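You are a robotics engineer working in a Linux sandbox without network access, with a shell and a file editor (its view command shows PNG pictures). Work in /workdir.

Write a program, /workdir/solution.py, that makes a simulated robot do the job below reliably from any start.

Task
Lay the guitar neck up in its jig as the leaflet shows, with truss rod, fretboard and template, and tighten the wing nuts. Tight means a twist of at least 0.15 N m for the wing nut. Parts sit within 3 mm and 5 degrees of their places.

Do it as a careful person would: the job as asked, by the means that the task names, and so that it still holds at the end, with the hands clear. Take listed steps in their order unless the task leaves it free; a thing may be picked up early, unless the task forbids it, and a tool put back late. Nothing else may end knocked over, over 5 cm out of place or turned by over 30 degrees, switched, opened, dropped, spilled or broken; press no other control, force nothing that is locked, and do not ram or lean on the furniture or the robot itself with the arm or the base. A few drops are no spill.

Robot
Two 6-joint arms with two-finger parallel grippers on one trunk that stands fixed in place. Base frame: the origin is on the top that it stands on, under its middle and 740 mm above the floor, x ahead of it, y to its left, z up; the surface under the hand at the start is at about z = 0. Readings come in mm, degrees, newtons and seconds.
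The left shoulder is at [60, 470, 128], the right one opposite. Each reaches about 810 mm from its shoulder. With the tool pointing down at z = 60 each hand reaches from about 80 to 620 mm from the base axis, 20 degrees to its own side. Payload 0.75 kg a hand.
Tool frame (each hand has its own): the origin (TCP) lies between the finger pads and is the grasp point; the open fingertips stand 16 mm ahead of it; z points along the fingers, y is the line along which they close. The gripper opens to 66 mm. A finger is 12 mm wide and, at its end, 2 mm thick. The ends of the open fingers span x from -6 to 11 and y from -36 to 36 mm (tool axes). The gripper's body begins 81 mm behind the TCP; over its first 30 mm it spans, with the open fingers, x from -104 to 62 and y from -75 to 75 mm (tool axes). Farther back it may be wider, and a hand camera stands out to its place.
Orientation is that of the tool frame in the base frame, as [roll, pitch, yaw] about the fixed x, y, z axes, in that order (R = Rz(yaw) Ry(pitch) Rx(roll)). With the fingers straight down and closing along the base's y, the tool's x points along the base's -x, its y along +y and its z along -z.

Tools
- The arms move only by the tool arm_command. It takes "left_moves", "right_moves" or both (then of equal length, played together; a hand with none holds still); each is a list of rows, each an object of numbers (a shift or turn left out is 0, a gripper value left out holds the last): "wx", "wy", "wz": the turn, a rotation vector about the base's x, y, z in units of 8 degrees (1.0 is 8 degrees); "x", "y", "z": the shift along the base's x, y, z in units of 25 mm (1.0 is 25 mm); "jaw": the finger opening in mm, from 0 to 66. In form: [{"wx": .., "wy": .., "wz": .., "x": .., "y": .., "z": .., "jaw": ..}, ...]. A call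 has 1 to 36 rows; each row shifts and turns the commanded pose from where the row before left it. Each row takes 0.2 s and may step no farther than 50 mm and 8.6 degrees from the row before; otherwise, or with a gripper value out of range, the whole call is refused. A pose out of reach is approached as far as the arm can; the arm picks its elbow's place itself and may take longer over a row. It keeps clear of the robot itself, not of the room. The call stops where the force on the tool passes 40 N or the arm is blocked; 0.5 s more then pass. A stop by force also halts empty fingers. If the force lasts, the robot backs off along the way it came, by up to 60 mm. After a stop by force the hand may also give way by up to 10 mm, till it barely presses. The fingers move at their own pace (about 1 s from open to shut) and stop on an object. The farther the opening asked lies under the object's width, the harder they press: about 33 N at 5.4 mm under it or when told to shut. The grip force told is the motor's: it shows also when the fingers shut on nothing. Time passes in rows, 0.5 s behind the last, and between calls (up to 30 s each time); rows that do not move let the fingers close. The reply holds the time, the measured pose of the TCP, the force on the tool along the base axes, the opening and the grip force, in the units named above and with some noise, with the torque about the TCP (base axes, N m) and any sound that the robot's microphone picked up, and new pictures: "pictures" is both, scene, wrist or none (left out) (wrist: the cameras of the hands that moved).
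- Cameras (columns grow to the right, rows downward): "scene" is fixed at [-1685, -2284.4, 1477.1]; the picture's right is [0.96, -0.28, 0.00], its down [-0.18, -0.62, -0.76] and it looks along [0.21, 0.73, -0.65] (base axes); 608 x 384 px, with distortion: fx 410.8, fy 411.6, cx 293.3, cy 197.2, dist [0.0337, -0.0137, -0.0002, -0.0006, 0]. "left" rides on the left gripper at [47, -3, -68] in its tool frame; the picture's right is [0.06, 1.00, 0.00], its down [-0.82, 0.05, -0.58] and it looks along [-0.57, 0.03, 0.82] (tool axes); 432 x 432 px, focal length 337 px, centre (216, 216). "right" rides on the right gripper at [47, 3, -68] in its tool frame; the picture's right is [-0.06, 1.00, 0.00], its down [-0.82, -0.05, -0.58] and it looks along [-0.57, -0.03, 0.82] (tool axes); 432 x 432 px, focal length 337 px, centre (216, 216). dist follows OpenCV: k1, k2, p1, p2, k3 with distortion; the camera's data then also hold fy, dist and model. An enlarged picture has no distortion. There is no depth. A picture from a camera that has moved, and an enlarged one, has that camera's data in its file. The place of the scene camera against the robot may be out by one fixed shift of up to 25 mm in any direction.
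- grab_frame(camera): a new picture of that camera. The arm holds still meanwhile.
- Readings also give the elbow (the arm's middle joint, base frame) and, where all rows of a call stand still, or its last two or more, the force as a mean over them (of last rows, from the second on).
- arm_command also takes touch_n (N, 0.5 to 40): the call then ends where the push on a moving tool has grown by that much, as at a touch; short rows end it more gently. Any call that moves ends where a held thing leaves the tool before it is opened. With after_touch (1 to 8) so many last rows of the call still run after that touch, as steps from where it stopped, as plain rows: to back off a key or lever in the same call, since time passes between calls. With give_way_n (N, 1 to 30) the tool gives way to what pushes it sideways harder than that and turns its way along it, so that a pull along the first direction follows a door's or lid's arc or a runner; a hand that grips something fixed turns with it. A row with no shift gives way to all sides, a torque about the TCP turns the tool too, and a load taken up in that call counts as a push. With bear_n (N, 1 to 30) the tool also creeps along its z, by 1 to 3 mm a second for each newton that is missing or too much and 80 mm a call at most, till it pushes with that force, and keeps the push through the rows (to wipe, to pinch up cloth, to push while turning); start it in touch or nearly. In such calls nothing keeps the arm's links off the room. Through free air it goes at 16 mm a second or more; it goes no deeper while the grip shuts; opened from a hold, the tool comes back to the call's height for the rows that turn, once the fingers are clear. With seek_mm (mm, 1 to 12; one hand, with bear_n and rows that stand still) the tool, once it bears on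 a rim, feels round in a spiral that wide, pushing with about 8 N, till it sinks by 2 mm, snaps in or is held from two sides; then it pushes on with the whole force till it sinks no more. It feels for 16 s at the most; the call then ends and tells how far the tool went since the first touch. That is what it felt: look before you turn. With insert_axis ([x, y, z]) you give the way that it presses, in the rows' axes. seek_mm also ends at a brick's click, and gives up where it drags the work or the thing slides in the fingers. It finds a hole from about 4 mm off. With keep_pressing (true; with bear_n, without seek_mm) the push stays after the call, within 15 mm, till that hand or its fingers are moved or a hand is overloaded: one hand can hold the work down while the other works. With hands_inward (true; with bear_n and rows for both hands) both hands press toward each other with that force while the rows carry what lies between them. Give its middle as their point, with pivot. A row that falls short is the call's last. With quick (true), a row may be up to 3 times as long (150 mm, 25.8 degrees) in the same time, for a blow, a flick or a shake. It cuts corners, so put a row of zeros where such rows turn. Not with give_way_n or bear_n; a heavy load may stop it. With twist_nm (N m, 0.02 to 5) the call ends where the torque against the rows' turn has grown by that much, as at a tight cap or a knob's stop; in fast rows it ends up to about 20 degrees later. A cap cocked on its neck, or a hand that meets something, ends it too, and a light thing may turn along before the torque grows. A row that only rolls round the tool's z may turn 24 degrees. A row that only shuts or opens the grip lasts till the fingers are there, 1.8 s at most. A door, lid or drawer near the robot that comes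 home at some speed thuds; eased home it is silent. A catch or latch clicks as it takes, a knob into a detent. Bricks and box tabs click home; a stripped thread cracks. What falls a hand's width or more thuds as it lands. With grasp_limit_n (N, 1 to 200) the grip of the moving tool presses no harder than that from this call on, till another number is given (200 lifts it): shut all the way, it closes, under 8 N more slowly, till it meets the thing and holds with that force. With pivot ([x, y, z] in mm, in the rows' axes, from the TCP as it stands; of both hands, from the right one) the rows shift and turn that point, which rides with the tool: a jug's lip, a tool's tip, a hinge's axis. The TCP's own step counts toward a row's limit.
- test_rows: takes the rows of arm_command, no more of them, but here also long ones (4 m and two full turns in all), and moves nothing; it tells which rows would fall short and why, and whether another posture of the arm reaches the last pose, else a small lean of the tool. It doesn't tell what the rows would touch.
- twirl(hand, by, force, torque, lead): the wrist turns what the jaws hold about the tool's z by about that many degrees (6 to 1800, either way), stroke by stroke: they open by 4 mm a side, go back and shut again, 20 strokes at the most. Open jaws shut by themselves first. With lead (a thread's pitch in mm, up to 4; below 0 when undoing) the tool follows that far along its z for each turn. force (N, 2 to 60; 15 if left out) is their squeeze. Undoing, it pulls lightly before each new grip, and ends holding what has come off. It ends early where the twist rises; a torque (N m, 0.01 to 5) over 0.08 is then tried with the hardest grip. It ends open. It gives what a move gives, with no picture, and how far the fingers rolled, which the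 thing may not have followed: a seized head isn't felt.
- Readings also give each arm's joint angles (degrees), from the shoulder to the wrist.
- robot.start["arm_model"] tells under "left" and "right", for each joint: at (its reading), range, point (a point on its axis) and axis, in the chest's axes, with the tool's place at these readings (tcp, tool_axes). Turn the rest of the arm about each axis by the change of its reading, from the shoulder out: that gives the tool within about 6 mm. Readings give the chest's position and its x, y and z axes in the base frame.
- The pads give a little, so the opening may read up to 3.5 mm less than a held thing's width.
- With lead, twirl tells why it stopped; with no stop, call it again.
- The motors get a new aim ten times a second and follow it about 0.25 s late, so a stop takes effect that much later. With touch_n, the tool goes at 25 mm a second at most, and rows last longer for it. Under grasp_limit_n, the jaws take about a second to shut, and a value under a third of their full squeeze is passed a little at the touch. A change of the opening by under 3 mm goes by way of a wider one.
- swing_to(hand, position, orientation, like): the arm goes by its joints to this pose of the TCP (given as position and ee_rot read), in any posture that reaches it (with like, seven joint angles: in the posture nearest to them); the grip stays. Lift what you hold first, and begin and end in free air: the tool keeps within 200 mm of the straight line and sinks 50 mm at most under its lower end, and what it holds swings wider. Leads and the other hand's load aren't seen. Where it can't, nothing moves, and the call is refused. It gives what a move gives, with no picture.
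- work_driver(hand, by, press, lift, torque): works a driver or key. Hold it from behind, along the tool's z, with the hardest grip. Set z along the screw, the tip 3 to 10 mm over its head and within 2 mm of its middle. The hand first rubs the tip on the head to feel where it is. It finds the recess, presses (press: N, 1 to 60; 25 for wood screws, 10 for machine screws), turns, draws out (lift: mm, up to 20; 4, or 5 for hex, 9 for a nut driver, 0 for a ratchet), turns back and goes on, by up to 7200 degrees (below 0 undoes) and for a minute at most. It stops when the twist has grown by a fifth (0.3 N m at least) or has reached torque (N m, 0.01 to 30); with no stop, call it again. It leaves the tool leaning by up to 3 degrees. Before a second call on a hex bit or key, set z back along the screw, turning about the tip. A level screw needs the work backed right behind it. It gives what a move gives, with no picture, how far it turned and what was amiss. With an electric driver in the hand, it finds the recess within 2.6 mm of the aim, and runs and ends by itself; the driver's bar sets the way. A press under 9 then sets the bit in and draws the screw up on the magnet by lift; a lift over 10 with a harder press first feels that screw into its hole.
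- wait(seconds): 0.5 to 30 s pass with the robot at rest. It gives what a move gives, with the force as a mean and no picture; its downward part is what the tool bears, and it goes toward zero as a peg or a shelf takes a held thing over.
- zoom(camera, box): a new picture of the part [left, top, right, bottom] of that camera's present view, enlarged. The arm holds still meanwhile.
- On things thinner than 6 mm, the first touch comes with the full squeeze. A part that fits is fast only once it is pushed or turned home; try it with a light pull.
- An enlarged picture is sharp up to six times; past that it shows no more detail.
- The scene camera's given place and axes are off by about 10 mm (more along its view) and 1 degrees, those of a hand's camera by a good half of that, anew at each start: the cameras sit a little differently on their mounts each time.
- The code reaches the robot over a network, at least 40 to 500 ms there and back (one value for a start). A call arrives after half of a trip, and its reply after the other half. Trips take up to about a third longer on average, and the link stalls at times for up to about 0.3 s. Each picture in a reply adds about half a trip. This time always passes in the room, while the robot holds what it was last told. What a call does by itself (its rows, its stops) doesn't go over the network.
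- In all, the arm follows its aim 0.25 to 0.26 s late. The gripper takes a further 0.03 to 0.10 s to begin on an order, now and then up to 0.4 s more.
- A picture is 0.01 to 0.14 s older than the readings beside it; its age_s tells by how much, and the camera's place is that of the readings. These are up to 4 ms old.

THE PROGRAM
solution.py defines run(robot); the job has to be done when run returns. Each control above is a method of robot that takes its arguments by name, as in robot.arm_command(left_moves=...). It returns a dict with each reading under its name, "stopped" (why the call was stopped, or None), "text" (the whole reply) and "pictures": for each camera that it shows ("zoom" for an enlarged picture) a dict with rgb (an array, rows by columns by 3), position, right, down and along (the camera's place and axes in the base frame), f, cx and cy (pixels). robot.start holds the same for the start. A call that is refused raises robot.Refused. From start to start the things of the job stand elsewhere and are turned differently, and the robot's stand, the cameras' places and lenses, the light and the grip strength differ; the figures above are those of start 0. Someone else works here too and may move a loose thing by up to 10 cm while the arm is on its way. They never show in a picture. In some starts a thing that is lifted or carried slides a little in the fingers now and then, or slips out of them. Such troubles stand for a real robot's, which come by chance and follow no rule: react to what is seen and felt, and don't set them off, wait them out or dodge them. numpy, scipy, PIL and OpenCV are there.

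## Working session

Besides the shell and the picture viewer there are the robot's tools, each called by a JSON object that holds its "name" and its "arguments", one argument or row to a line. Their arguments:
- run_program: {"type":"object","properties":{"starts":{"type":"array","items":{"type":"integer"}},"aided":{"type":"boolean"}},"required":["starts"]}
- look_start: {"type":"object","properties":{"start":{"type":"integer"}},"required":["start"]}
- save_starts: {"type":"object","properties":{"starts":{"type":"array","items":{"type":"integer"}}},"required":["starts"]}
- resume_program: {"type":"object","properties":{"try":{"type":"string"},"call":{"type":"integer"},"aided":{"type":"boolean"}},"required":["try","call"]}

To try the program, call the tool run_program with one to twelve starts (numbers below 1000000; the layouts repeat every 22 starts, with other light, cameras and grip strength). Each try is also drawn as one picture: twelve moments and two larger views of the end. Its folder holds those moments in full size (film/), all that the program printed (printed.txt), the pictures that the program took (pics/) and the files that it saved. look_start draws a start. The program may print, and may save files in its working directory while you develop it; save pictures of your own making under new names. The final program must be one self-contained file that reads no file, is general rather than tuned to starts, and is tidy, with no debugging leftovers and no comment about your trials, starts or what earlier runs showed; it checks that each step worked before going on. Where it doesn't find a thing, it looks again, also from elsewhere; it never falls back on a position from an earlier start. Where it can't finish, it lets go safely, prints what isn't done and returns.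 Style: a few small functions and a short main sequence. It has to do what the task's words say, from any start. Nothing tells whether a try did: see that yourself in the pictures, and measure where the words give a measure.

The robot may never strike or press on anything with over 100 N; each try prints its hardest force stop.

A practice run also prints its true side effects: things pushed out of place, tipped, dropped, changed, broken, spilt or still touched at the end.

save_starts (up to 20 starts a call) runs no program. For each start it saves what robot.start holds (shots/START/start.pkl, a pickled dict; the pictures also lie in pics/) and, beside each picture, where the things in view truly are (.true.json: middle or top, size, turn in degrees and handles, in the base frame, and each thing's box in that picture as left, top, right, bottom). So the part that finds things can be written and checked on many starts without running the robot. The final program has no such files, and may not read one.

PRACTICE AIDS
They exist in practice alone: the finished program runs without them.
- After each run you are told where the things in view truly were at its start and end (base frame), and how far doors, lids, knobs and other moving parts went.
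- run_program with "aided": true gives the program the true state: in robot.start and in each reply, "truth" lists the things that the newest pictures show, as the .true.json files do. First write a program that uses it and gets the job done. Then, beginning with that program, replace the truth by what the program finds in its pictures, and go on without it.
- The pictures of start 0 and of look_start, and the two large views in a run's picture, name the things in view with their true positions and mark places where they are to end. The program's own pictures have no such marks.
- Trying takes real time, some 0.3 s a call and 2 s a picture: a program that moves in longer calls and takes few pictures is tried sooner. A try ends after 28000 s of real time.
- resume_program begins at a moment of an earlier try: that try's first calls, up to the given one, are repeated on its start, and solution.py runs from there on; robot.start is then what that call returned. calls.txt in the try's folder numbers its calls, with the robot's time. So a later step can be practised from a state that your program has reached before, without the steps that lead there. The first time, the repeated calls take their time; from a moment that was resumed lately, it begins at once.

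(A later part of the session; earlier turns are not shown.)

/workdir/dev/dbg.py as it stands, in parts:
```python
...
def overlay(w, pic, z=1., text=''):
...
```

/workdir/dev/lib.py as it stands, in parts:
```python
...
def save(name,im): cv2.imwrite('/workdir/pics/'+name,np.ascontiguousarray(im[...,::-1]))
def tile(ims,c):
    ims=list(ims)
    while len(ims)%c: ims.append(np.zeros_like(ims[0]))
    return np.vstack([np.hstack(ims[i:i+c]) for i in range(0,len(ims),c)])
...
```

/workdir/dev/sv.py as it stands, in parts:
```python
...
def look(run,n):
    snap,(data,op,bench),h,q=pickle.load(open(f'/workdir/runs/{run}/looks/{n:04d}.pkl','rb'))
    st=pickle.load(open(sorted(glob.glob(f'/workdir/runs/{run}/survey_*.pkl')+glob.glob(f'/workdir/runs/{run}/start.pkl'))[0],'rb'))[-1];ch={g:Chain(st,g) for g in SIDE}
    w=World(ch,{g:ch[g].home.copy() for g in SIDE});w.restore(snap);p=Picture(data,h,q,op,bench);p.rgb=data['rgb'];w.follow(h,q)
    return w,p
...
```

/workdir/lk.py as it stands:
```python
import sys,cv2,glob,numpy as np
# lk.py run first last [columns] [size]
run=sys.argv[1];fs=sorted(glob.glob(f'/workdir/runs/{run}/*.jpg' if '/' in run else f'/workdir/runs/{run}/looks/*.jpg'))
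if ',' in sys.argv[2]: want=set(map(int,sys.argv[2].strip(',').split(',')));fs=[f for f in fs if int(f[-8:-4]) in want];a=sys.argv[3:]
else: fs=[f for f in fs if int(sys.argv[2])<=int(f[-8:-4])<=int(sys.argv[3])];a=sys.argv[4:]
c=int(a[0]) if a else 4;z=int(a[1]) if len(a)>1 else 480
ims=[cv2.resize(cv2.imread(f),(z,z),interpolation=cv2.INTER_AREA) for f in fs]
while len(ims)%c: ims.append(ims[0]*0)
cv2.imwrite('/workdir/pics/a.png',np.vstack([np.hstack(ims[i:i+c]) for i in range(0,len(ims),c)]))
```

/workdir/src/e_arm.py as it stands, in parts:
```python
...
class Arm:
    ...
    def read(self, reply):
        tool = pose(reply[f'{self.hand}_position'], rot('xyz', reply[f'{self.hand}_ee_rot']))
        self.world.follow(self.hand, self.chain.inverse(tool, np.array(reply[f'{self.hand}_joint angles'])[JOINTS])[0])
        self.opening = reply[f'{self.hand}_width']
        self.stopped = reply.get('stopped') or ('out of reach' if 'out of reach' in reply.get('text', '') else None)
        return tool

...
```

```bash
cd /workdir; for s in 1 12 19 21; do echo == $s; grep -hE "CHECK|MISHAP|FOUND|SET DOWN|VISIT|FIT BEST|REFUSED|SOUGHT|INSERT .* False|SEATED .* False" runs/022_start$s/printed.txt | cut -c1-170; done
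```

```text
== 1
[22 32s] CHECKPOINT survey cpu 22
[55 104s] CHECKPOINT neck cpu 28
[88 157s] CHECKPOINT rod cpu 36
[107 190s] SET DOWN pin 0 (199.6,-0.1,0.0 yaw -0.20 tilt 0.00) wanted (200.0,0.0,0.0 yaw 0.00 tilt 0.00)
[136 236s] CHECKPOINT pin 0 cpu 47
[166 283s] CHECKPOINT pin 1 cpu 52
[177 304s] MISHAP Slipped slips from the fingers in arrive < send < glide < shift < lift < take < fetch < pick_for < fit_in < persist < fit_each < run < <module> 
[178 305s] MISHAP Slipped slips from the fingers in arrive < send < set_jaw < free_hand < persist < fit_each < run < <module> < _run_code < _run_module_as_main
[187 317s] FIT BEST board True
[187 317s] FOUND AGAIN board (534.1,299.8,11.6 yaw -91.20 tilt 0.18) TRUE board [539.0, 300.0, 15.0] yaw -91.0 tilt 0 z [12.0, 18.0] est (534.1,299.8,11.6 yaw -91.20 tilt
[200 345s] MISHAP Slipped slips from the fingers in arrive < send < glide < bring < lower_into < fit_in < persist < fit_each < run < <module> < _run_code < _run_m
[201 347s] MISHAP Slipped slips from the fingers in arrive < send < set_jaw < free_hand < persist < fit_each < run < <module> < _run_code < _run_module_as_main
[210 359s] FIT BEST board True
[210 359s] FOUND AGAIN board (538.3,297.0,11.4 yaw -90.26 tilt 0.07) TRUE board [543.0, 297.0, 15.0] yaw -90.0 tilt 0 z [12.0, 18.0] est (538.3,297.0,11.4 yaw -90.26 tilt
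[238 409s] INSERT board False [ 1.23 -1.17  2.32 -0.03 -0.16 -0.04]
[258 438s] CHECKPOINT board cpu 80
[290 488s] CHECKPOINT template cpu 86
[321 544s] CHECKPOINT bar 0 cpu 97
[343 589s] INSERT bar 1 False [ 1.88 -0.08 27.97  0.16 -0.3  -0.19]
[353 616s] SOUGHT tool [323.74 124.07  93.48] give [0. 0. 0. 0. 0. 0.] F [-5.4, 5.9, 9.4] M [-0.01, 0.15, -0.06] w 22.5
[353 616s] INSERT bar 1 False [-2.3  10.08 28.21  0.27 -0.3  -0.93]
[366 637s] INSERT bar 1 False [ 2.8  -0.8  27.85  0.04 -0.42 -0.26]
[377 665s] SOUGHT tool [324.04 123.74  93.41] give [0. 0. 0. 0. 0. 0.] F [-5.6, 6.8, 8.2] M [-0.03, 0.15, -0.06] w 22.5
[377 665s] INSERT bar 1 False [-2.25 10.3  27.99  0.06 -0.28 -0.61]
[378 667s] MISHAP Mishap does not go in in lower_into < fit_in < persist < fit_each < run < <module> < _run_code < _run_module_as_main
[388 685s] SET DOWN bar 1 (200.0,-2.9,0.0 yaw 0.06 tilt 0.00) wanted (200.0,0.0,0.0 yaw 0.00 tilt 0.00)
[395 694s] FIT BEST bar 1 True
[395 694s] FOUND AGAIN bar 1 (200.3,24.2,-1.6 yaw -0.69 tilt 0.59) TRUE bar 1 [205.0, 23.0, 8.0] yaw 179.0 tilt 0 z [0.0, 16.0] est (200.3,24.2,-1.6 yaw -0.69 tilt 0.59)
[427 747s] CHECKPOINT bar 1 cpu 131
[487 883s] CHECKPOINT started nut 3 cpu 138
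[548 1022s] CHECKPOINT started nut 0 cpu 144
[607 1152s] CHECKPOINT started nut 2 cpu 151
[630 1191s] SET DOWN nut 1 (198.5,-1.7,0.0 yaw -149.42 tilt 0.00) wanted (200.0,0.0,0.0 yaw -150.00 tilt 0.00)
[694 1326s] CHECKPOINT started nut 1 cpu 163
[713 1365s] CHECKPOINT TIGHT nut 2 cpu 166
[733 1403s] CHECKPOINT TIGHT nut 1 cpu 170
[752 1440s] CHECKPOINT TIGHT nut 0 cpu 174
[771 1475s] CHECKPOINT TIGHT nut 3 cpu 178
== 12
[22 32s] CHECKPOINT survey cpu 24
[51 106s] INSERT neck False [-1.27 -0.24  4.13  0.01  0.18 -0.08]
[67 140s] SOUGHT tool [364.26 -65.1   36.4 ] give [0. 0. 0. 0. 0. 0.] F [-2.9, -3.8, -4.7] M [0.24, -0.1, -0.04] w 51.0
[72 148s] CHECKPOINT neck cpu 34
[103 194s] CHECKPOINT rod cpu 42
[125 232s] SET DOWN pin 0 (199.1,0.3,0.0 yaw -0.04 tilt 0.00) wanted (200.0,0.0,0.0 yaw 0.00 tilt 0.00)
[151 270s] CHECKPOINT pin 0 cpu 52
[177 310s] CHECKPOINT pin 1 cpu 57
[208 359s] INSERT board False [ 0.95  0.27  2.15  0.11 -0.49  0.37]
[225 398s] SOUGHT tool [368.06  52.81  58.53] give [0. 0. 0. 0. 0. 0.] F [2.8, -2.9, 8.4] M [0.19, 0.12, -1.06] w 49.3
[230 405s] CHECKPOINT board cpu 67
[259 448s] CHECKPOINT template cpu 72
[279 500s] SET DOWN bar 1 (200.0,0.2,0.0 yaw 0.28 tilt 0.00) wanted (200.0,0.0,0.0 yaw 0.00 tilt 0.00)
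[314 554s] CHECKPOINT bar 1 cpu 101
[320 565s] MISHAP Mishap is not where it was in take < fetch < pick_for < fit_in < persist < fit_each < run < <module> < _run_code < _run_module_as_main
[329 576s] FIT BEST bar 0 True
[329 576s] FOUND AGAIN bar 0 (591.2,-289.0,2.0 yaw 1.12 tilt 2.25) TRUE bar 0 [597.0, -285.0, 8.0] yaw -178.0 tilt 0 z [0.0, 16.0] est (591.2,-289.0,2.0 yaw 1.12 tilt 2.2
[352 616s] INSERT bar 0 False [-0.53 -0.59 26.17  0.3   0.05 -0.06]
[374 647s] CHECKPOINT bar 0 cpu 117
[396 684s] MISHAP Mishap is hard to get at in take < fetch < pick_for < start_nut < persist < fit_nuts < run < <module> < _run_code < _run_module_as_main
[407 698s] VISIT nut 3 True
[407 698s] FOUND AGAIN nut 3 (294.2,40.0,-0.0 yaw 112.46 tilt 0.00) TRUE nut 3 [296.0, 40.0, 9.0] yaw 113.0 tilt 0 z [0.0, 18.0] est (294.2,40.0,-0.0 yaw 112.46 tilt 0.00
[431 742s] MISHAP Mishap is hard to get at in take < fetch < pick_for < start_nut < persist < fit_nuts < run < <module> < _run_code < _run_module_as_main
[442 758s] VISIT nut 3 True
[442 758s] FOUND AGAIN nut 3 (294.3,40.2,-0.0 yaw -66.46 tilt 0.00) TRUE nut 3 [296.0, 40.0, 9.0] yaw 113.0 tilt 0 z [0.0, 18.0] est (294.3,40.2,-0.0 yaw -66.46 tilt 0.00
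[464 794s] MISHAP Mishap is hard to get at in take < fetch < pick_for < start_nut < persist < fit_nuts < run < <module> < _run_code < _run_module_as_main
[475 809s] VISIT nut 3 True
[475 809s] FOUND AGAIN nut 3 (294.2,40.0,0.0 yaw 111.57 tilt 0.00) TRUE nut 3 [296.0, 40.0, 9.0] yaw 113.0 tilt 0 z [0.0, 18.0] est (294.2,40.0,0.0 yaw 111.57 tilt 0.00)
[501 860s] MISHAP Mishap is hard to get at in take < fetch < pick_for < start_nut < persist < fit_nuts < run < <module> < _run_code < _run_module_as_main
[512 875s] VISIT nut 3 True
[512 875s] FOUND AGAIN nut 3 (294.3,40.2,0.0 yaw -68.39 tilt 0.00) TRUE nut 3 [296.0, 40.0, 9.0] yaw 113.0 tilt 0 z [0.0, 18.0] est (294.3,40.2,0.0 yaw -68.39 tilt 0.00)
[538 920s] MISHAP Mishap is hard to get at in take < fetch < pick_for < start_nut < persist < fit_nuts < run < <module> < _run_code < _run_module_as_main
[549 935s] VISIT nut 3 True
[549 935s] FOUND AGAIN nut 3 (294.5,39.6,-0.0 yaw -66.46 tilt 0.00) TRUE nut 3 [296.0, 40.0, 9.0] yaw 113.0 tilt 0 z [0.0, 18.0] est (294.5,39.6,-0.0 yaw -66.46 tilt 0.00
[572 981s] MISHAP Mishap is hard to get at in take < fetch < pick_for < start_nut < persist < fit_nuts < run < <module> < _run_code < _run_module_as_main
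[583 996s] VISIT nut 3 True
[583 996s] FOUND AGAIN nut 3 (294.4,39.9,0.0 yaw -68.39 tilt 0.00) TRUE nut 3 [296.0, 40.0, 9.0] yaw 113.0 tilt 0 z [0.0, 18.0] est (294.4,39.9,0.0 yaw -68.39 tilt 0.00)
[609 1041s] MISHAP Mishap is hard to get at in take < fetch < pick_for < start_nut < persist < fit_nuts < run < <module> < _run_code < _run_module_as_main
== 19
[22 30s] CHECKPOINT survey cpu 24
[57 105s] CHECKPOINT neck cpu 31
[92 159s] CHECKPOINT rod cpu 39
[112 195s] SET DOWN pin 0 (170.8,-0.3,0.0 yaw -0.08 tilt 0.00) wanted (170.0,0.0,0.0 yaw 0.00 tilt 0.00)
[135 230s] INSERT pin 0 False [ 0.74 -0.46  4.53  0.2  -0.24  0.11]
[145 252s] SOUGHT tool [344.34 267.32  61.2 ] give [0. 0. 0. 0. 0. 0.] F [-1.7, 1.1, -1.0] M [-0.1, -0.12, -0.01] w 4.7
[150 258s] CHECKPOINT pin 0 cpu 51
[182 308s] CHECKPOINT pin 1 cpu 57
[217 362s] CHECKPOINT board cpu 64
[239 395s] INSERT template False [-0.71 -0.57  9.95 -0.19  0.25 -0.4 ]
[251 421s] SOUGHT tool [ 319.45 -268.76   51.16] give [0. 0. 0. 0. 0. 0.] F [-0.4, -0.9, 4.6] M [0.02, 0.19, 0.02] w 51.8
[256 428s] CHECKPOINT template cpu 71
[277 482s] SET DOWN bar 0 (169.0,0.6,0.0 yaw -0.01 tilt 0.00) wanted (170.0,0.0,0.0 yaw 0.00 tilt 0.00)
[305 527s] INSERT bar 0 False [ 1.32 -1.25 26.49  0.05 -0.1   0.18]
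[325 556s] CHECKPOINT bar 0 cpu 103
[360 611s] CHECKPOINT bar 1 cpu 110
[385 651s] INSERT nut 2 False [-0.32 -0.49  6.44 -0.01  0.06  0.08]
[394 668s] SOUGHT tool [367.94 167.81  84.88] give [0. 0. 0. 0. 0. 0.] F [-1.0, -0.3, 2.0] M [-0.06, 0.01, -0.04] w 12.5
[439 773s] CHECKPOINT started nut 2 cpu 120
[510 922s] CHECKPOINT started nut 0 cpu 128
[532 960s] SET DOWN nut 1 (168.4,-2.8,0.0 yaw -119.56 tilt 0.00) wanted (170.0,0.0,0.0 yaw -120.00 tilt 0.00)
[611 1119s] CHECKPOINT started nut 1 cpu 141
[677 1259s] CHECKPOINT started nut 3 cpu 148
[705 1312s] CHECKPOINT TIGHT nut 1 cpu 151
[726 1354s] CHECKPOINT TIGHT nut 2 cpu 155
[758 1423s] CHECKPOINT TIGHT nut 3 cpu 161
[778 1461s] CHECKPOINT TIGHT nut 0 cpu 165
== 21
[22 36s] CHECKPOINT survey cpu 22
[57 119s] CHECKPOINT neck cpu 30
[81 162s] MISHAP Slipped slips from the fingers in arrive < send < settle < line_up < lower_into < fit_in < persist < fit_each < run < <module> < _run_code < _ru
[86 169s] CHECKPOINT rod cpu 38
[107 210s] SET DOWN pin 0 (198.7,-0.4,0.0 yaw -0.06 tilt 0.00) wanted (200.0,0.0,0.0 yaw 0.00 tilt 0.00)
[136 261s] CHECKPOINT pin 0 cpu 48
[164 312s] CHECKPOINT pin 1 cpu 53
[191 363s] INSERT board False [ 0.37 -0.61 10.44  0.01 -0.18  0.54]
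[207 394s] SOUGHT tool [366.64  11.35  60.43] give [0. 0. 0. 0. 0. 0.] F [0.8, -0.1, -0.4] M [-0.12, -0.06, 0.0] w 48.9
[212 401s] CHECKPOINT board cpu 64
[237 446s] INSERT template False [ 0.57  0.35  8.63  0.02 -0.12 -0.24]
[248 473s] SOUGHT tool [ 371.66 -315.91   51.31] give [0. 0. 0. 0. 0. 0.] F [-0.6, -0.9, 0.3] M [-0.02, -0.06, -0.06] w 53.2
[253 481s] CHECKPOINT template cpu 71
[271 534s] SET DOWN bar 1 (198.1,0.8,0.0 yaw 59.73 tilt 0.00) wanted (200.0,0.0,0.0 yaw 60.00 tilt 0.00)
[298 583s] INSERT bar 1 False [ 1.14 -0.69 26.52  0.34 -0.01  0.22]
[318 616s] CHECKPOINT bar 1 cpu 103
[350 674s] CHECKPOINT bar 0 cpu 110
[417 828s] CHECKPOINT started nut 1 cpu 116
[480 980s] CHECKPOINT started nut 2 cpu 124
[492 1004s] REFUSED swing_to it found no way there; nothing moved
[500 1023s] SET DOWN nut 3 (196.6,0.2,0.0 yaw 59.56 tilt 0.00) wanted (200.0,0.0,0.0 yaw 60.00 tilt 0.00)
[563 1174s] CHECKPOINT started nut 3 cpu 138
[585 1215s] SET DOWN nut 0 (198.7,1.3,0.0 yaw 30.03 tilt 0.00) wanted (200.0,0.0,0.0 yaw 30.00 tilt 0.00)
[646 1362s] CHECKPOINT started nut 0 cpu 152
[666 1404s] CHECKPOINT TIGHT nut 1 cpu 155
[686 1446s] CHECKPOINT TIGHT nut 3 cpu 159
[706 1489s] CHECKPOINT TIGHT nut 2 cpu 163
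[726 1533s] CHECKPOINT TIGHT nut 0 cpu 167
```

View /workdir/runs/022_start21/film.png

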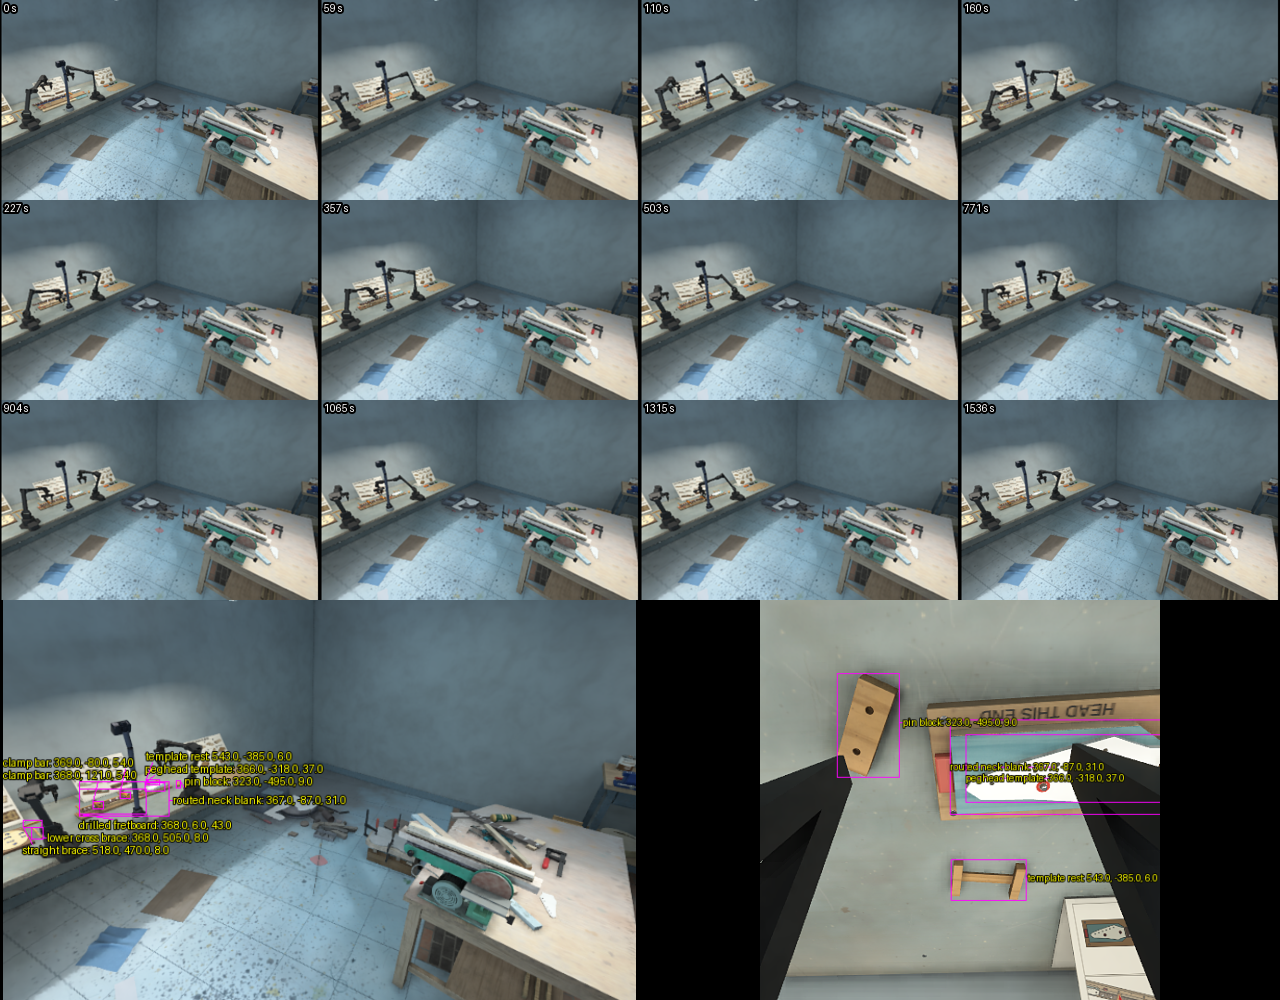

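```bash
cd /workdir && awk '/CHECKPOINT bar 0/{p=1} p' runs/022_start12/printed.txt | grep -E "plan|lower|MISH|look" | cut -c1-200 | head -48; echo; awk '/CHECKPOINT bar 0/{p=1} /SET DOWN bar 1/{p=0} p' runs/022_start1/printed.txt | grep -vE "settle|jaw" | cut -c1-220 | head -60
```

```text
[374 647s] plan nut 0 (272.0,462.0,0.0 yaw -116.25 tilt 0.00) ('left', 14.2, '(-1.0,0.0,16.5 yaw 180.00 tilt 0.00)', '(413.3,168.6,68.0 yaw -90.52 tilt 0.02)')
[374 647s] plan nut 1 (423.5,445.5,0.0 yaw -32.68 tilt 0.00) ('left', 14.2, '(1.0,0.0,16.5 yaw 0.00 tilt 0.00)', '(413.3,168.6,68.0 yaw 89.48 tilt 0.02)')
[374 647s] plan nut 2 (543.5,409.5,0.0 yaw -60.54 tilt 0.00) ('left', 14.2, '(-1.0,0.0,16.5 yaw 180.00 tilt 0.00)', '(413.3,168.6,68.0 yaw -90.52 tilt 0.02)')
[374 647s] plan nut 3 (296.0,37.5,0.0 yaw -67.50 tilt 0.00) ('left', 14.2, '(0.9,-0.3,16.5 yaw -20.00 tilt 0.00)', '(413.3,168.6,68.0 yaw 119.48 tilt 0.02)')
[374 647s] plan nut 3 (296.0,37.5,0.0 yaw -67.50 tilt 0.00) ('left', 14.2, '(0.9,-0.3,16.5 yaw -20.00 tilt 0.00)', '(413.3,168.6,68.0 yaw 119.48 tilt 0.02)')
[377 652s] look left jig:1.00 neck:0.62 board:1.00 bar 0:1.00
[380 656s] look left jig:0.70
[382 660s] lower 25.9 tool [295.01  38.53  35.04] give [ 0.52 -0.53 21.48 -0.51 -0.38  0.4 ] F [-4.9, 9.9, 30.6] M [0.7, -0.12, 0.14] w 26.7
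[383 662s] lower -20.0 tool [294.52  38.51  35.07] give [ 0.02 -0.53  1.5  -0.41 -0.28  0.5 ] F [-3.0, 5.2, 4.9] M [-0.04, -0.13, 0.08] w 27.8
[384 662s] look left jig:0.71
[388 671s] lower 27.5 tool [294.43  39.5   34.91] give [ 0.04  0.08 21.74 -0.64 -0.52  0.36] F [-4.8, 7.8, 31.1] M [0.66, -0.11, 0.12] w 26.5
[389 673s] lower -20.2 tool [293.93  39.48  34.93] give [-0.46  0.08  1.5  -0.44 -0.42  0.36] F [-0.9, 4.5, 4.5] M [-0.06, -0.18, 0.01] w 27.8
[390 673s] look left jig:0.70
[393 680s] lower 26.4 tool [293.99  38.64  34.79] give [-0.19 -0.73 21.2  -0.61 -0.48  0.3 ] F [-4.2, 7.5, 30.7] M [0.66, -0.08, 0.14] w 26.9
[394 681s] lower -19.7 tool [293.59  38.62  34.82] give [-0.59 -0.73  1.5  -0.51 -0.38  0.3 ] F [-2.9, 3.4, 4.5] M [-0.09, -0.14, -0.03] w 28.0
[395 681s] look left jig:0.71
[396 684s] MISHAP Mishap is hard to get at in take < fetch < pick_for < start_nut < persist < fit_nuts < run < <module> < _run_code < _run_module_as_main
[401 690s] look left jig:0.93 neck:0.92 board:0.85 template:0.85 bar 1:0.91 bar 0:0.65
[403 692s] look left jig:0.99 neck:0.87 board:0.82 template:1.00 bar 1:0.87 bar 0:0.47 block:0.20
[405 695s] look left jig:0.90 neck:0.96 board:0.84 template:1.00 bar 1:0.46 bar 0:0.69
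[407 698s] look left jig:1.00 neck:1.00 board:0.89
[407 698s] plan nut 3 (294.2,40.0,-0.0 yaw 112.46 tilt 0.00) ('left', 14.2, '(0.9,-0.3,16.5 yaw -20.00 tilt 0.00)', '(413.5,168.5,68.0 yaw 119.47 tilt 0.03)')
[409 702s] look left neck:0.97 board:1.00
[412 706s] look left 
[414 712s] lower 25.0 tool [294.63  41.55  35.59] give [ 0.02 -0.13 22.08 -0.61 -0.48  0.4 ] F [-3.1, 7.8, 28.8] M [0.48, -0.11, 0.14] w 27.1
[415 714s] lower -20.6 tool [294.22  41.41  35.71] give [-0.38 -0.23  1.6  -0.31 -0.19  0.4 ] F [-1.9, 5.9, 5.1] M [-0.09, -0.16, 0.03] w 28.2
[416 714s] look left 
[421 724s] lower 26.4 tool [294.86  41.55  35.69] give [ 0.14 -0.01 22.34 -0.8  -0.49  0.24] F [-4.9, 9.9, 31.3] M [0.5, -0.14, 0.12] w 26.7
[422 726s] lower -20.8 tool [294.45  41.54  35.69] give [-0.26 -0.01  1.5  -0.6  -0.39  0.34] F [-1.6, 4.7, 6.1] M [-0.07, -0.16, 0.03] w 27.9
[423 726s] look left 
[428 736s] lower 27.2 tool [294.48  40.63  35.73] give [-0.01 -0.58 22.81 -0.6  -0.39  0.29] F [-5.6, 9.5, 31.5] M [0.49, -0.14, 0.11] w 26.6
[429 738s] lower -21.3 tool [294.07  40.49  35.84] give [-0.41 -0.68  1.6  -0.3  -0.1   0.4 ] F [-1.9, 5.9, 7.1] M [-0.07, -0.11, 0.04] w 27.8
[430 738s] look left 
[431 742s] MISHAP Mishap is hard to get at in take < fetch < pick_for < start_nut < persist < fit_nuts < run < <module> < _run_code < _run_module_as_main
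[436 749s] look left jig:0.93 neck:0.98 board:0.89 template:1.00 bar 1:0.90 bar 0:0.73
[438 751s] look left jig:0.77 neck:0.89 board:0.84 template:1.00 bar 1:0.77 bar 0:0.43 block:0.20
[440 754s] look left jig:0.92 neck:0.93 board:0.86 template:1.00 bar 1:0.66 bar 0:0.78
[442 758s] look left jig:1.00 neck:1.00 board:0.89
[442 758s] plan nut 3 (294.3,40.2,-0.0 yaw -66.46 tilt 0.00) ('left', 14.2, '(0.9,-0.3,16.5 yaw -20.00 tilt 0.00)', '(413.6,168.4,68.0 yaw 119.46 tilt 0.03)')
[444 760s] look left jig:1.00 neck:0.53 board:1.00 bar 0:1.00
[447 764s] look left jig:0.85
[450 771s] lower 24.9 tool [293.73  38.13  35.08] give [-0.42 -0.59 21.16 -0.77 -0.26  0.11] F [-5.3, 8.5, 29.1] M [0.67, -0.06, 0.14] w 27.0
[451 773s] lower -19.7 tool [293.52  37.98  35.21] give [-0.62 -0.69  1.6  -0.47 -0.06  0.21] F [-3.0, 4.7, 4.0] M [-0.01, -0.17, 0.02] w 27.9
[452 773s] look left jig:0.72
[456 781s] lower 27.4 tool [294.98  37.85  34.65] give [ 0.37 -0.25 21.48 -0.45 -0.36  0.25] F [-5.0, 9.3, 30.1] M [0.63, -0.12, 0.14] w 27.0
[457 783s] lower -20.0 tool [294.58  37.73  34.67] give [-0.03 -0.35  1.5  -0.25 -0.27  0.25] F [-2.1, 5.1, 6.5] M [0.02, -0.15, 0.04] w 28.0
[458 783s] look left jig:0.71
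[461 790s] lower 25.5 tool [294.11  38.09  34.62] give [ 0.33 -0.44 21.01 -0.7  -0.4   0.3 ] F [-4.1, 7.1, 27.7] M [0.68, -0.09, 0.14] w 26.9

[321 544s] CHECKPOINT bar 0 cpu 97
[321 544s] plan bar 1 (508.2,-65.1,-0.1 yaw 90.04 tilt 0.01) ('left', 24, '(3.4,23.2,22.9 yaw -90.00 tilt 32.10)', '(363.3,120.2,45.8 yaw 89.94 tilt 0.04)')
[321 544s] plan bar 1 (508.2,-65.1,-0.1 yaw 90.04 tilt 0.01) ('left', 24, '(3.4,23.2,22.9 yaw -90.00 tilt 32.10)', '(363.3,120.2,45.8 yaw 89.94 tilt 0.04)')
[323 553s] look left bar 1:1.00
[323 553s]     TRUE bar 1 [513.0, -65.0, 8.0] yaw -90.0 tilt 0 z [0.0, 16.0] est (508.7,-65.5,-0.1 yaw 90.04 tilt 0.00)
[326 558s] look left bar 1:1.00
[326 558s]     TRUE bar 1 [513.0, -65.0, 8.0] yaw -90.0 tilt 0 z [0.0, 16.0] est (508.7,-65.3,-0.1 yaw 89.90 tilt 0.01)
[331 568s] lower 17.5 tool [483.2  -63.12  23.92] give [-2.22 -1.84  1.14 -0.19  0.41 -0.5 ] F [2.0, -4.6, 4.8] M [0.19, 0.14, 0.0] w 41.7
[331 568s] close in True [-1.54  1.98  1.71 -0.41 -0.29 -0.34]
[333 572s] lift 45.0 tool [483.51 -62.13  60.79] give [ -4.42   0.77 -22.76   1.32   1.35  -0.08] F [-0.7, 1.1, -3.1] M [-0.04, -0.04, 0.02] w 22.5
[333 572s] TAKEN bar 1
[337 577s] look left jig:1.00 board:0.92 bar 1:0.23 bar 1 in hand moved [-0.04 -0.   -0.11  0.   -0.   -0.  ]
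[337 577s] relook left bar 1:0.39 bar 1 in hand moved [-19.71   0.75  11.19  -0.86   4.28  -1.18]
[337 577s]     TRUE bar 1 [366.0, 120.0, 112.0] yaw -90.0 tilt 1 z [103.0, 121.0] est (385.4,121.1,100.8 yaw 91.10 tilt 4.55)
[339 580s] look left jig:0.07 neck:0.59 board:0.82 bar 1:0.10 bar 1 in hand moved [ 0.   -0.   -0.01  0.   -0.    0.  ]
[339 580s] relook left bar 1:0.35 bar 1 in hand moved [0. 0. 0. 0. 0. 0.]
[339 580s]     TRUE bar 1 [343.0, 119.0, 91.0] yaw -91.0 tilt 3 z [79.0, 103.0] est (363.7,119.2,81.8 yaw 89.89 tilt 0.83)
[340 580s] look left jig:0.00 neck:0.57 board:0.81 bar 1:0.14 bar 1 in hand moved [ 0. -0. -0.  0.  0.  0.]
[340 580s] relook left bar 1:0.29 bar 1 in hand moved [0. 0. 0. 0. 0. 0.]
[340 580s]     TRUE bar 1 [343.0, 119.0, 91.0] yaw -91.0 tilt 3 z [79.0, 102.0] est (363.5,119.3,81.2 yaw 89.87 tilt 0.79)
[342 587s] lower 8.3 tool [313.47 119.63  93.41] give [-0.19 -0.83  3.85 -0.26 -0.08 -0.06] F [-1.4, 0.4, 8.4] M [0.15, 0.08, -0.01] w 22.5
[343 589s] lower 2.0 tool [313.58 119.29  93.35] give [-0.08 -1.14  5.79 -0.36 -0.28 -0.11] F [0.2, 0.5, 9.2] M [0.18, 0.05, 0.01] w 22.5
[343 589s] INSERT bar 1 False [ 1.88 -0.08 27.97  0.16 -0.3  -0.19]
[344 590s] lift 25.0 tool [314.   117.7  120.36] give [ -3.82   1.94 -13.64   1.47   0.96  -0.04] F [0.7, 0.1, -2.9] M [-0.07, -0.03, 0.01] w 22.5
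[345 590s] look left jig:0.07 neck:0.62 board:0.50 bar 1:0.24 bar 1 in hand moved [ 0.01  0.   -0.02  0.    0.    0.  ]
[345 590s] relook left bar 1:0.33 bar 1 in hand moved [0. 0. 0. 0. 0. 0.]
[345 590s]     TRUE bar 1 [343.0, 117.0, 110.0] yaw -91.0 tilt 3 z [99.0, 121.0] est (363.3,116.7,100.6 yaw 89.75 tilt 0.53)
[347 594s] look left jig:0.07 neck:0.60 board:0.91 bar 1:0.08 bar 1 in hand moved [-0. -0.  0.  0. -0.  0.]
[347 594s] relook left bar 1:0.31 bar 1 in hand moved [0. 0. 0. 0. 0. 0.]
[347 594s]     TRUE bar 1 [343.0, 121.0, 89.0] yaw -91.0 tilt 3 z [77.0, 100.0] est (363.7,120.9,79.3 yaw 89.88 tilt 0.14)
[348 594s] look left jig:0.00 neck:0.56 board:0.94 bar 1:0.09 bar 1 in hand moved [-0. -0.  0.  0.  0.  0.]
[348 594s] relook left bar 1:0.13 bar 1 in hand moved [0. 0. 0. 0. 0. 0.]
[348 594s]     TRUE bar 1 [343.0, 121.0, 88.0] yaw -91.0 tilt 3 z [77.0, 100.0] est (363.5,121.0,79.0 yaw 89.88 tilt 0.15)
[351 602s] lower 8.8 tool [313.44 119.3   93.21] give [-0.25 -1.64  4.03 -0.19 -0.31 -0.1 ] F [-0.7, 0.8, 8.2] M [0.12, 0.08, 0.04] w 22.5
[352 604s] lower 1.8 tool [313.74 118.76  93.23] give [ 0.04 -2.15  5.88 -0.28 -0.5  -0.25] F [-1.8, 3.1, 10.2] M [0.21, 0.07, 0.05] w 22.5
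[353 616s] NOTE arm_command None the left tool went since the first touch: [9.8, 5.3, 0.2]
[353 616s] SOUGHT tool [323.74 124.07  93.48] give [0. 0. 0. 0. 0. 0.] F [-5.4, 5.9, 9.4] M [-0.01, 0.15, -0.06] w 22.5
[353 616s] INSERT bar 1 False [-2.3  10.08 28.21  0.27 -0.3  -0.93]
[354 618s] lift 25.0 tool [328.23 124.21 116.05] give [  0.16   3.51 -18.16   1.88   1.3    0.43] F [-1.0, 0.1, -3.6] M [-0.04, -0.03, 0.0] w 22.5
[355 618s] look left jig:0.17 neck:0.89 board:0.35 bar 1:0.18 bar 1 in hand moved [ 0.    0.   -0.01  0.   -0.    0.  ]
[355 618s] relook left bar 1:0.26 bar 1 in hand moved [0. 0. 0. 0. 0. 0.]
[355 618s]     TRUE bar 1 [357.0, 123.0, 105.0] yaw -92.0 tilt 2 z [95.0, 115.0] est (377.5,123.5,95.7 yaw 89.46 tilt 0.12)
[358 622s] look left jig:0.06 neck:0.59 board:0.81 bar 1:0.16 bar 1 in hand moved [ 0. -0. -0.  0.  0.  0.]
[358 622s] relook left bar 1:0.33 bar 1 in hand moved [0. 0. 0. 0. 0. 0.]
[358 622s]     TRUE bar 1 [342.0, 119.0, 89.0] yaw -91.0 tilt 2 z [79.0, 99.0] est (362.1,119.1,79.8 yaw 90.01 tilt 0.10)
[359 622s] look left jig:0.04 neck:0.56 board:0.91 bar 1:0.15 bar 1 in hand moved [ 0.  0. -0.  0.  0.  0.]
[359 622s] relook left bar 1:0.11 bar 1 in hand moved [0. 0. 0. 0. 0. 0.]
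[359 622s]     TRUE bar 1 [342.0, 119.0, 88.0] yaw -91.0 tilt 2 z [78.0, 99.0] est (361.9,119.2,79.4 yaw 90.00 tilt 0.06)
[365 636s] lower 6.8 tool [312.14 119.09  93.11] give [-0.95 -1.53  2.98 -0.2   0.03 -0.07] F [-1.0, 0.6, 7.7] M [0.13, 0.04, 0.03] w 22.5
[366 637s] lower 2.4 tool [312.92 118.46  93.31] give [-0.15 -2.13  5.6  -0.38 -0.16 -0.28] F [-2.7, 1.4, 10.9] M [0.22, 0.06, 0.02] w 22.5
[366 637s] INSERT bar 1 False [ 2.8  -0.8  27.85  0.04 -0.42 -0.26]
[367 639s] lift 25.0 tool [313.14 116.59 119.98] give [ -4.03   1.64 -13.95   1.38   0.97  -0.2 ] F [0.7, -0.3, -3.9] M [-0.06, -0.02, -0.01] w 22.5
[368 639s] look left jig:0.07 neck:0.60 board:0.48 bar 1:0.24 bar 1 in hand moved [ 0.    0.   -0.01  0.    0.    0.  ]
[368 639s] relook left bar 1:0.21 bar 1 in hand moved [0. 0. 0. 0. 0. 0.]
[368 639s]     TRUE bar 1 [342.0, 115.0, 109.0] yaw -92.0 tilt 2 z [98.0, 119.0] est (362.5,115.3,99.6 yaw 89.52 tilt 0.68)
[370 642s] look left jig:0.06 neck:0.60 board:0.60 bar 1:0.12 bar 1 in hand moved [ 0. -0. -0.  0. -0.  0.]
[370 642s] relook left bar 1:0.13 bar 1 in hand moved [0. 0. 0. 0. 0. 0.]
[370 642s]     TRUE bar 1 [345.0, 120.0, 89.0] yaw -91.0 tilt 2 z [79.0, 99.0] est (365.2,120.7,79.8 yaw 89.82 tilt 0.13)
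[371 642s] look left jig:0.04 neck:0.57 board:0.58 bar 1:0.16 bar 1 in hand moved [-0.  0.  0.  0. -0.  0.]
[371 642s] relook left bar 1:0.31 bar 1 in hand moved [0. 0. 0. 0. 0. 0.]
```

```bash
cd /workdir && python3 lk.py 022_start1 326,337,339,340 4 480 && cp pics/a.png pics/b.png && python3 lk.py 022_start12 377,380,384,412 4 480 && python3 -c "
import cv2,numpy as np
cv2.imwrite('pics/a.png',np.vstack([cv2.imread('pics/b.png'),cv2.imread('pics/a.png')]))"
```

```text
(no output)
```

View /workdir/pics/a.png

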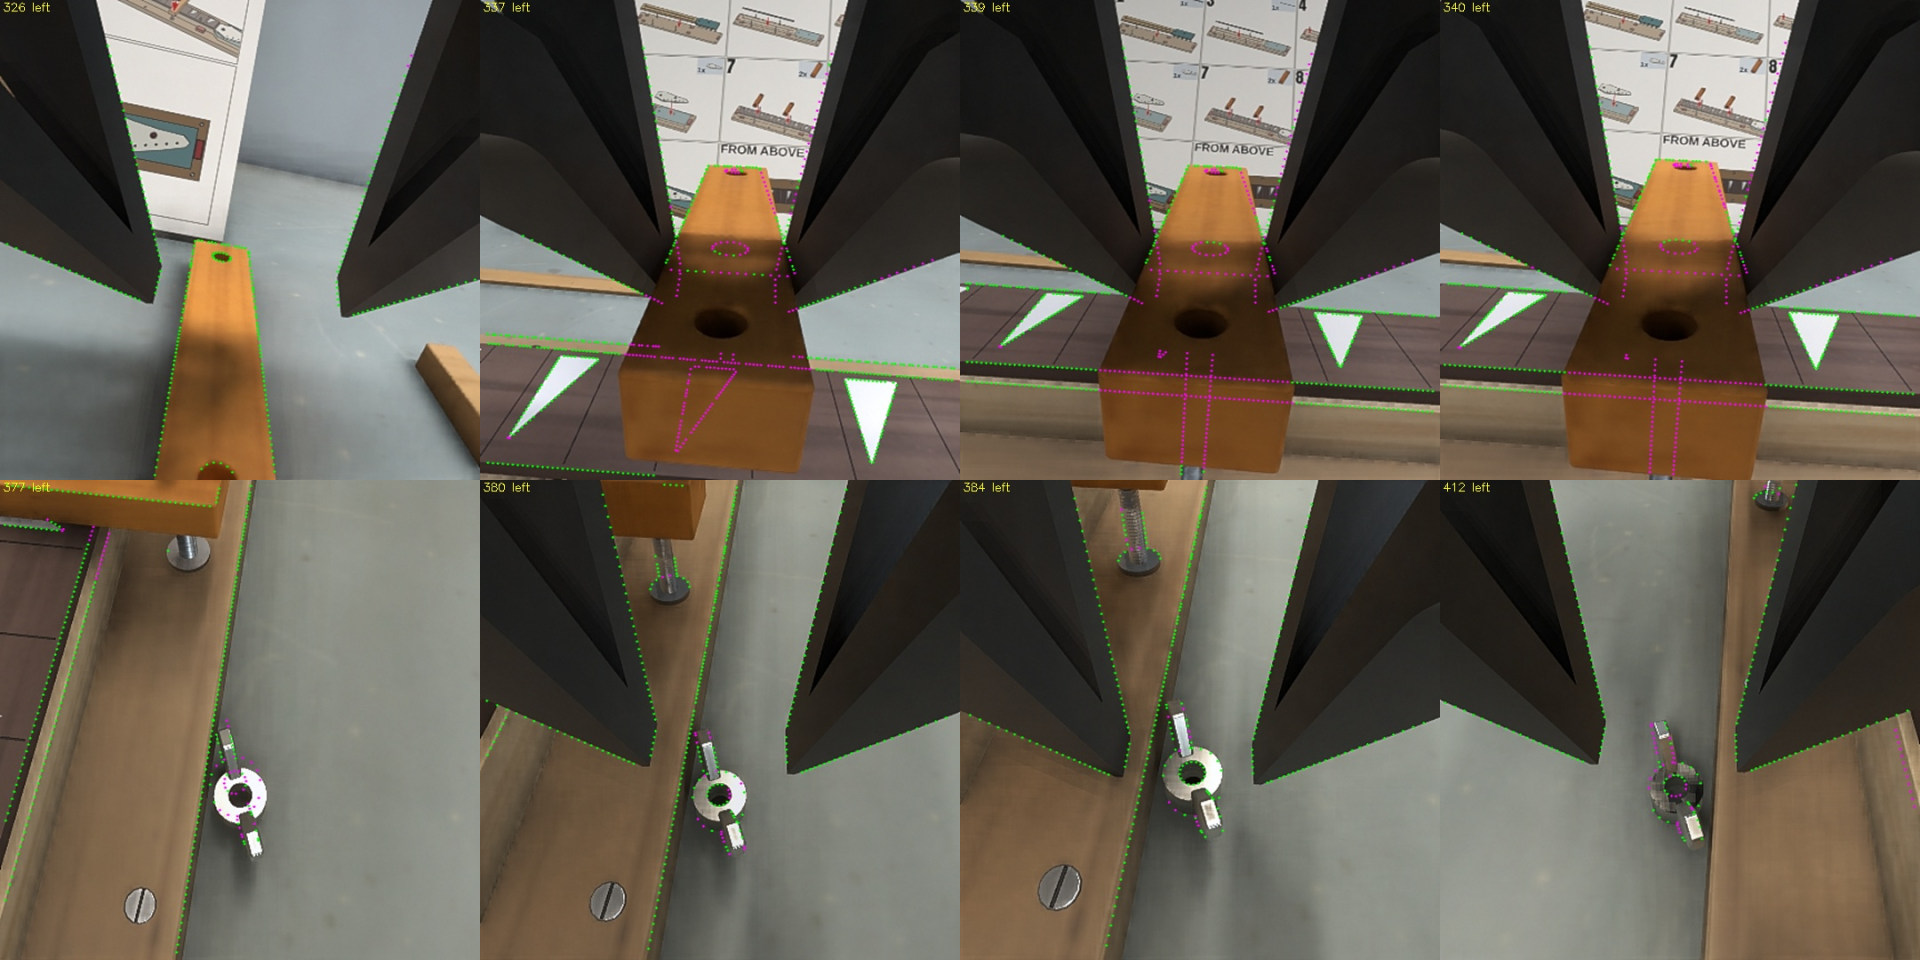

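```bash
cd /workdir && cat > dev/c1.py <<'E'
exec(open('/workdir/dev/sv.py').read())
ims=[]
for run,n,part in [('022_start1',337,'bar 1'),('022_start12',320,'bar 0')]:
    w,p=look(run,n);ims.append(overlay(w,p,2,parts=[part]))
    if n==337:
        for u in [(216,120),(216,150),(216,170),(216,50),(216,80),(216,250),(150,170)]: print(u,p.colours[u[1],u[0]])
save('a.png',tile(ims,2))
E
OMP_NUM_THREADS=1 python3 dev/c1.py; grep -n "^\[31[4-9]\|^\[32[0-9] " runs/022_start12/printed.txt | cut -c1-200; for s in 1 12 19 21; do grep -h relook runs/022_start$s/printed.txt | grep -v "bar 1" | cut -c1-150; echo; done
```

```text
(216, 120) [ 0.47 -0.71 -1.52  0.  ]
(216, 150) [ 0.64 -0.99 -2.3   0.  ]
(216, 170) [ 0.49 -0.77 -1.6   0.  ]
(216, 50) [ 0.49 -0.77 -0.84  0.  ]
(216, 80) [ 0.5  -0.78 -0.85  0.  ]
(216, 250) [ 0.45 -0.68 -0.24  0.  ]
(150, 170) [ 0.43 -0.53 -1.72  0.  ]
324:[314 554s] look left jig:0.20 neck:0.91 board:0.85 bar 0:0.23 bar 1:0.68 pin 0:1.00
325:[314 554s]     TRUE bar 1 [367.0, 169.0, 54.0] yaw -90.0 tilt 0 z [46.0, 62.0] est (367.2,168.3,45.0 yaw 89.57 tilt 0.78)
326:[314 554s] found at bar 1 [ 0.65 -0.13 -0.69  0.32  0.73  0.09]
327:[314 554s] SEATED bar 1 True [ 0.56 -0.36 -0.04  0.11  0.01 -0.02]
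328:[314 554s] CHECKPOINT bar 1 cpu 101
329:[314 554s] plan bar 0 (653.1,-303.8,0.0 yaw 154.03 tilt 0.00) ('right', 24, '(0.0,4.7,21.2 yaw -90.00 tilt 20.00)', '(365.5,-31.1,45.7 yaw 89.48 tilt 0.02)')
330:[314 554s] plan bar 0 (653.1,-303.8,0.0 yaw 154.03 tilt 0.00) ('right', 24, '(0.0,4.7,21.2 yaw -90.00 tilt 20.00)', '(365.5,-31.1,45.7 yaw 89.48 tilt 0.02)')
331:[317 561s] look right bar 0:1.00
332:[317 561s]     TRUE bar 0 [658.0, -300.0, 8.0] yaw 155.0 tilt 0 z [0.0, 16.0] est (653.8,-303.5,0.0 yaw 153.95 tilt 0.00)
333:[318 564s] jaw 42 tool [ 627.55 -344.63  142.63] give [-3.12  5.59 -7.89  0.11  1.14  0.04] F [-11.5, -1.2, -3.1] M [-0.06, 0.07, -0.06] w 41.8
334:[320 565s] look right bar 0:0.00
335:[320 565s] relook right bar 0:0.00
336:[320 565s]     TRUE bar 0 [597.0, -285.0, 8.0] yaw -178.0 tilt 0 z [0.0, 16.0] est (653.8,-303.5,0.0 yaw 153.95 tilt 0.00)
337:[320 565s] MISHAP Mishap is not where it was in take < fetch < pick_for < fit_in < persist < fit_each < run < <module> < _run_code < _run_module_as_main
338:[321 568s] jaw 42 tool [ 654.2  -307.65   60.75] give [-2.21  0.   -8.05 -0.16  1.28 -0.43] F [-10.3, -2.2, 0.5] M [0.0, 0.06, 0.05] w 41.8
339:[322 569s] lift 45.0 tool [ 654.92 -307.83  104.68] give [-2.39  3.17 -8.33 -0.14  0.92  0.28] F [-13.0, -3.0, -2.5] M [0.02, -0.07, 0.07] w 41.8
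340:[325 572s] look right 
341:[327 574s] look right 
342:[329 576s] look right 
343:[329 576s] search 0.92:590,-289,-178 0.64:592,-268,0 0.63:590,-313,178 0.49:592,-247,0 0.44:592,-339,-174 0.33:592,-226,-5
344:[329 576s] search 0.81:588,-289,0 0.61:588,-318,-174 0.60:588,-268,-178 0.43:585,-247,178 0.42:585,-341,178 0.28:588,-226,-5
345:[329 576s] search 0.78:583,-289,0 0.65:583,-313,-178 0.56:583,-268,-0 0.44:581,-337,178 0.40:581,-247,-178 0.27:581,-360,178
346:[329 576s] search 0.74:578,-287,0 0.66:578,-311,-178 0.53:578,-266,0 0.45:578,-334,0 0.34:576,-245,-178 0.29:576,-358,178
347:[329 576s] search 0.68:573,-287,0 0.64:573,-311,-178 0.47:573,-266,0 0.46:573,-334,0 0.29:571,-245,0 0.28:571,-358,178
348:[329 576s] guesses bar 0 (587.6,-289.5,14.0 yaw 0.00 tilt 0.00) (582.9,-289.5,28.0 yaw 0.00 tilt 0.00) (590.0,-289.5,0.0 yaw -178.00 tilt 0.00) (578.2,-287.1,42.0 yaw 0.00 tilt 0.00) (573.5,-287.1
349:[329 576s] FIT BEST bar 0 True
350:[329 576s] FOUND AGAIN bar 0 (591.2,-289.0,2.0 yaw 1.12 tilt 2.25) TRUE bar 0 [597.0, -285.0, 8.0] yaw -178.0 tilt 0 z [0.0, 16.0] est (591.2,-289.0,2.0 yaw 1.12 tilt 2.25)
351:[329 576s] plan bar 0 (591.2,-289.0,2.0 yaw 1.12 tilt 2.25) ('right', 24, '(0.0,1.0,20.5 yaw 90.00 tilt 0.00)', '(365.5,-31.1,45.7 yaw -90.52 tilt 0.02)')

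[40 89s] relook left jig:0.89 rod:0.98 board:0.92 neck in hand moved [-0.   -0.   -0.    0.01 -0.    0.  ]
[55 110s] relook left jig:0.83 rod:0.98 board:0.84 neck in hand moved [-0.  0.  0.  0. -0.  0.]
[320 565s] relook right bar 0:0.00

[39 78s] relook left jig:0.67 rod:1.00 board:0.91 neck in hand moved [ 0.09 -0.   -0.05  0.02 -0.01  0.01]

[228 428s] relook right template:0.29 template in hand moved [0. 0. 0. 0. 0. 0.]
[239 448s] relook right template:0.36 template in hand moved [-0.31  0.03  0.22  0.44  0.31  0.03]
```

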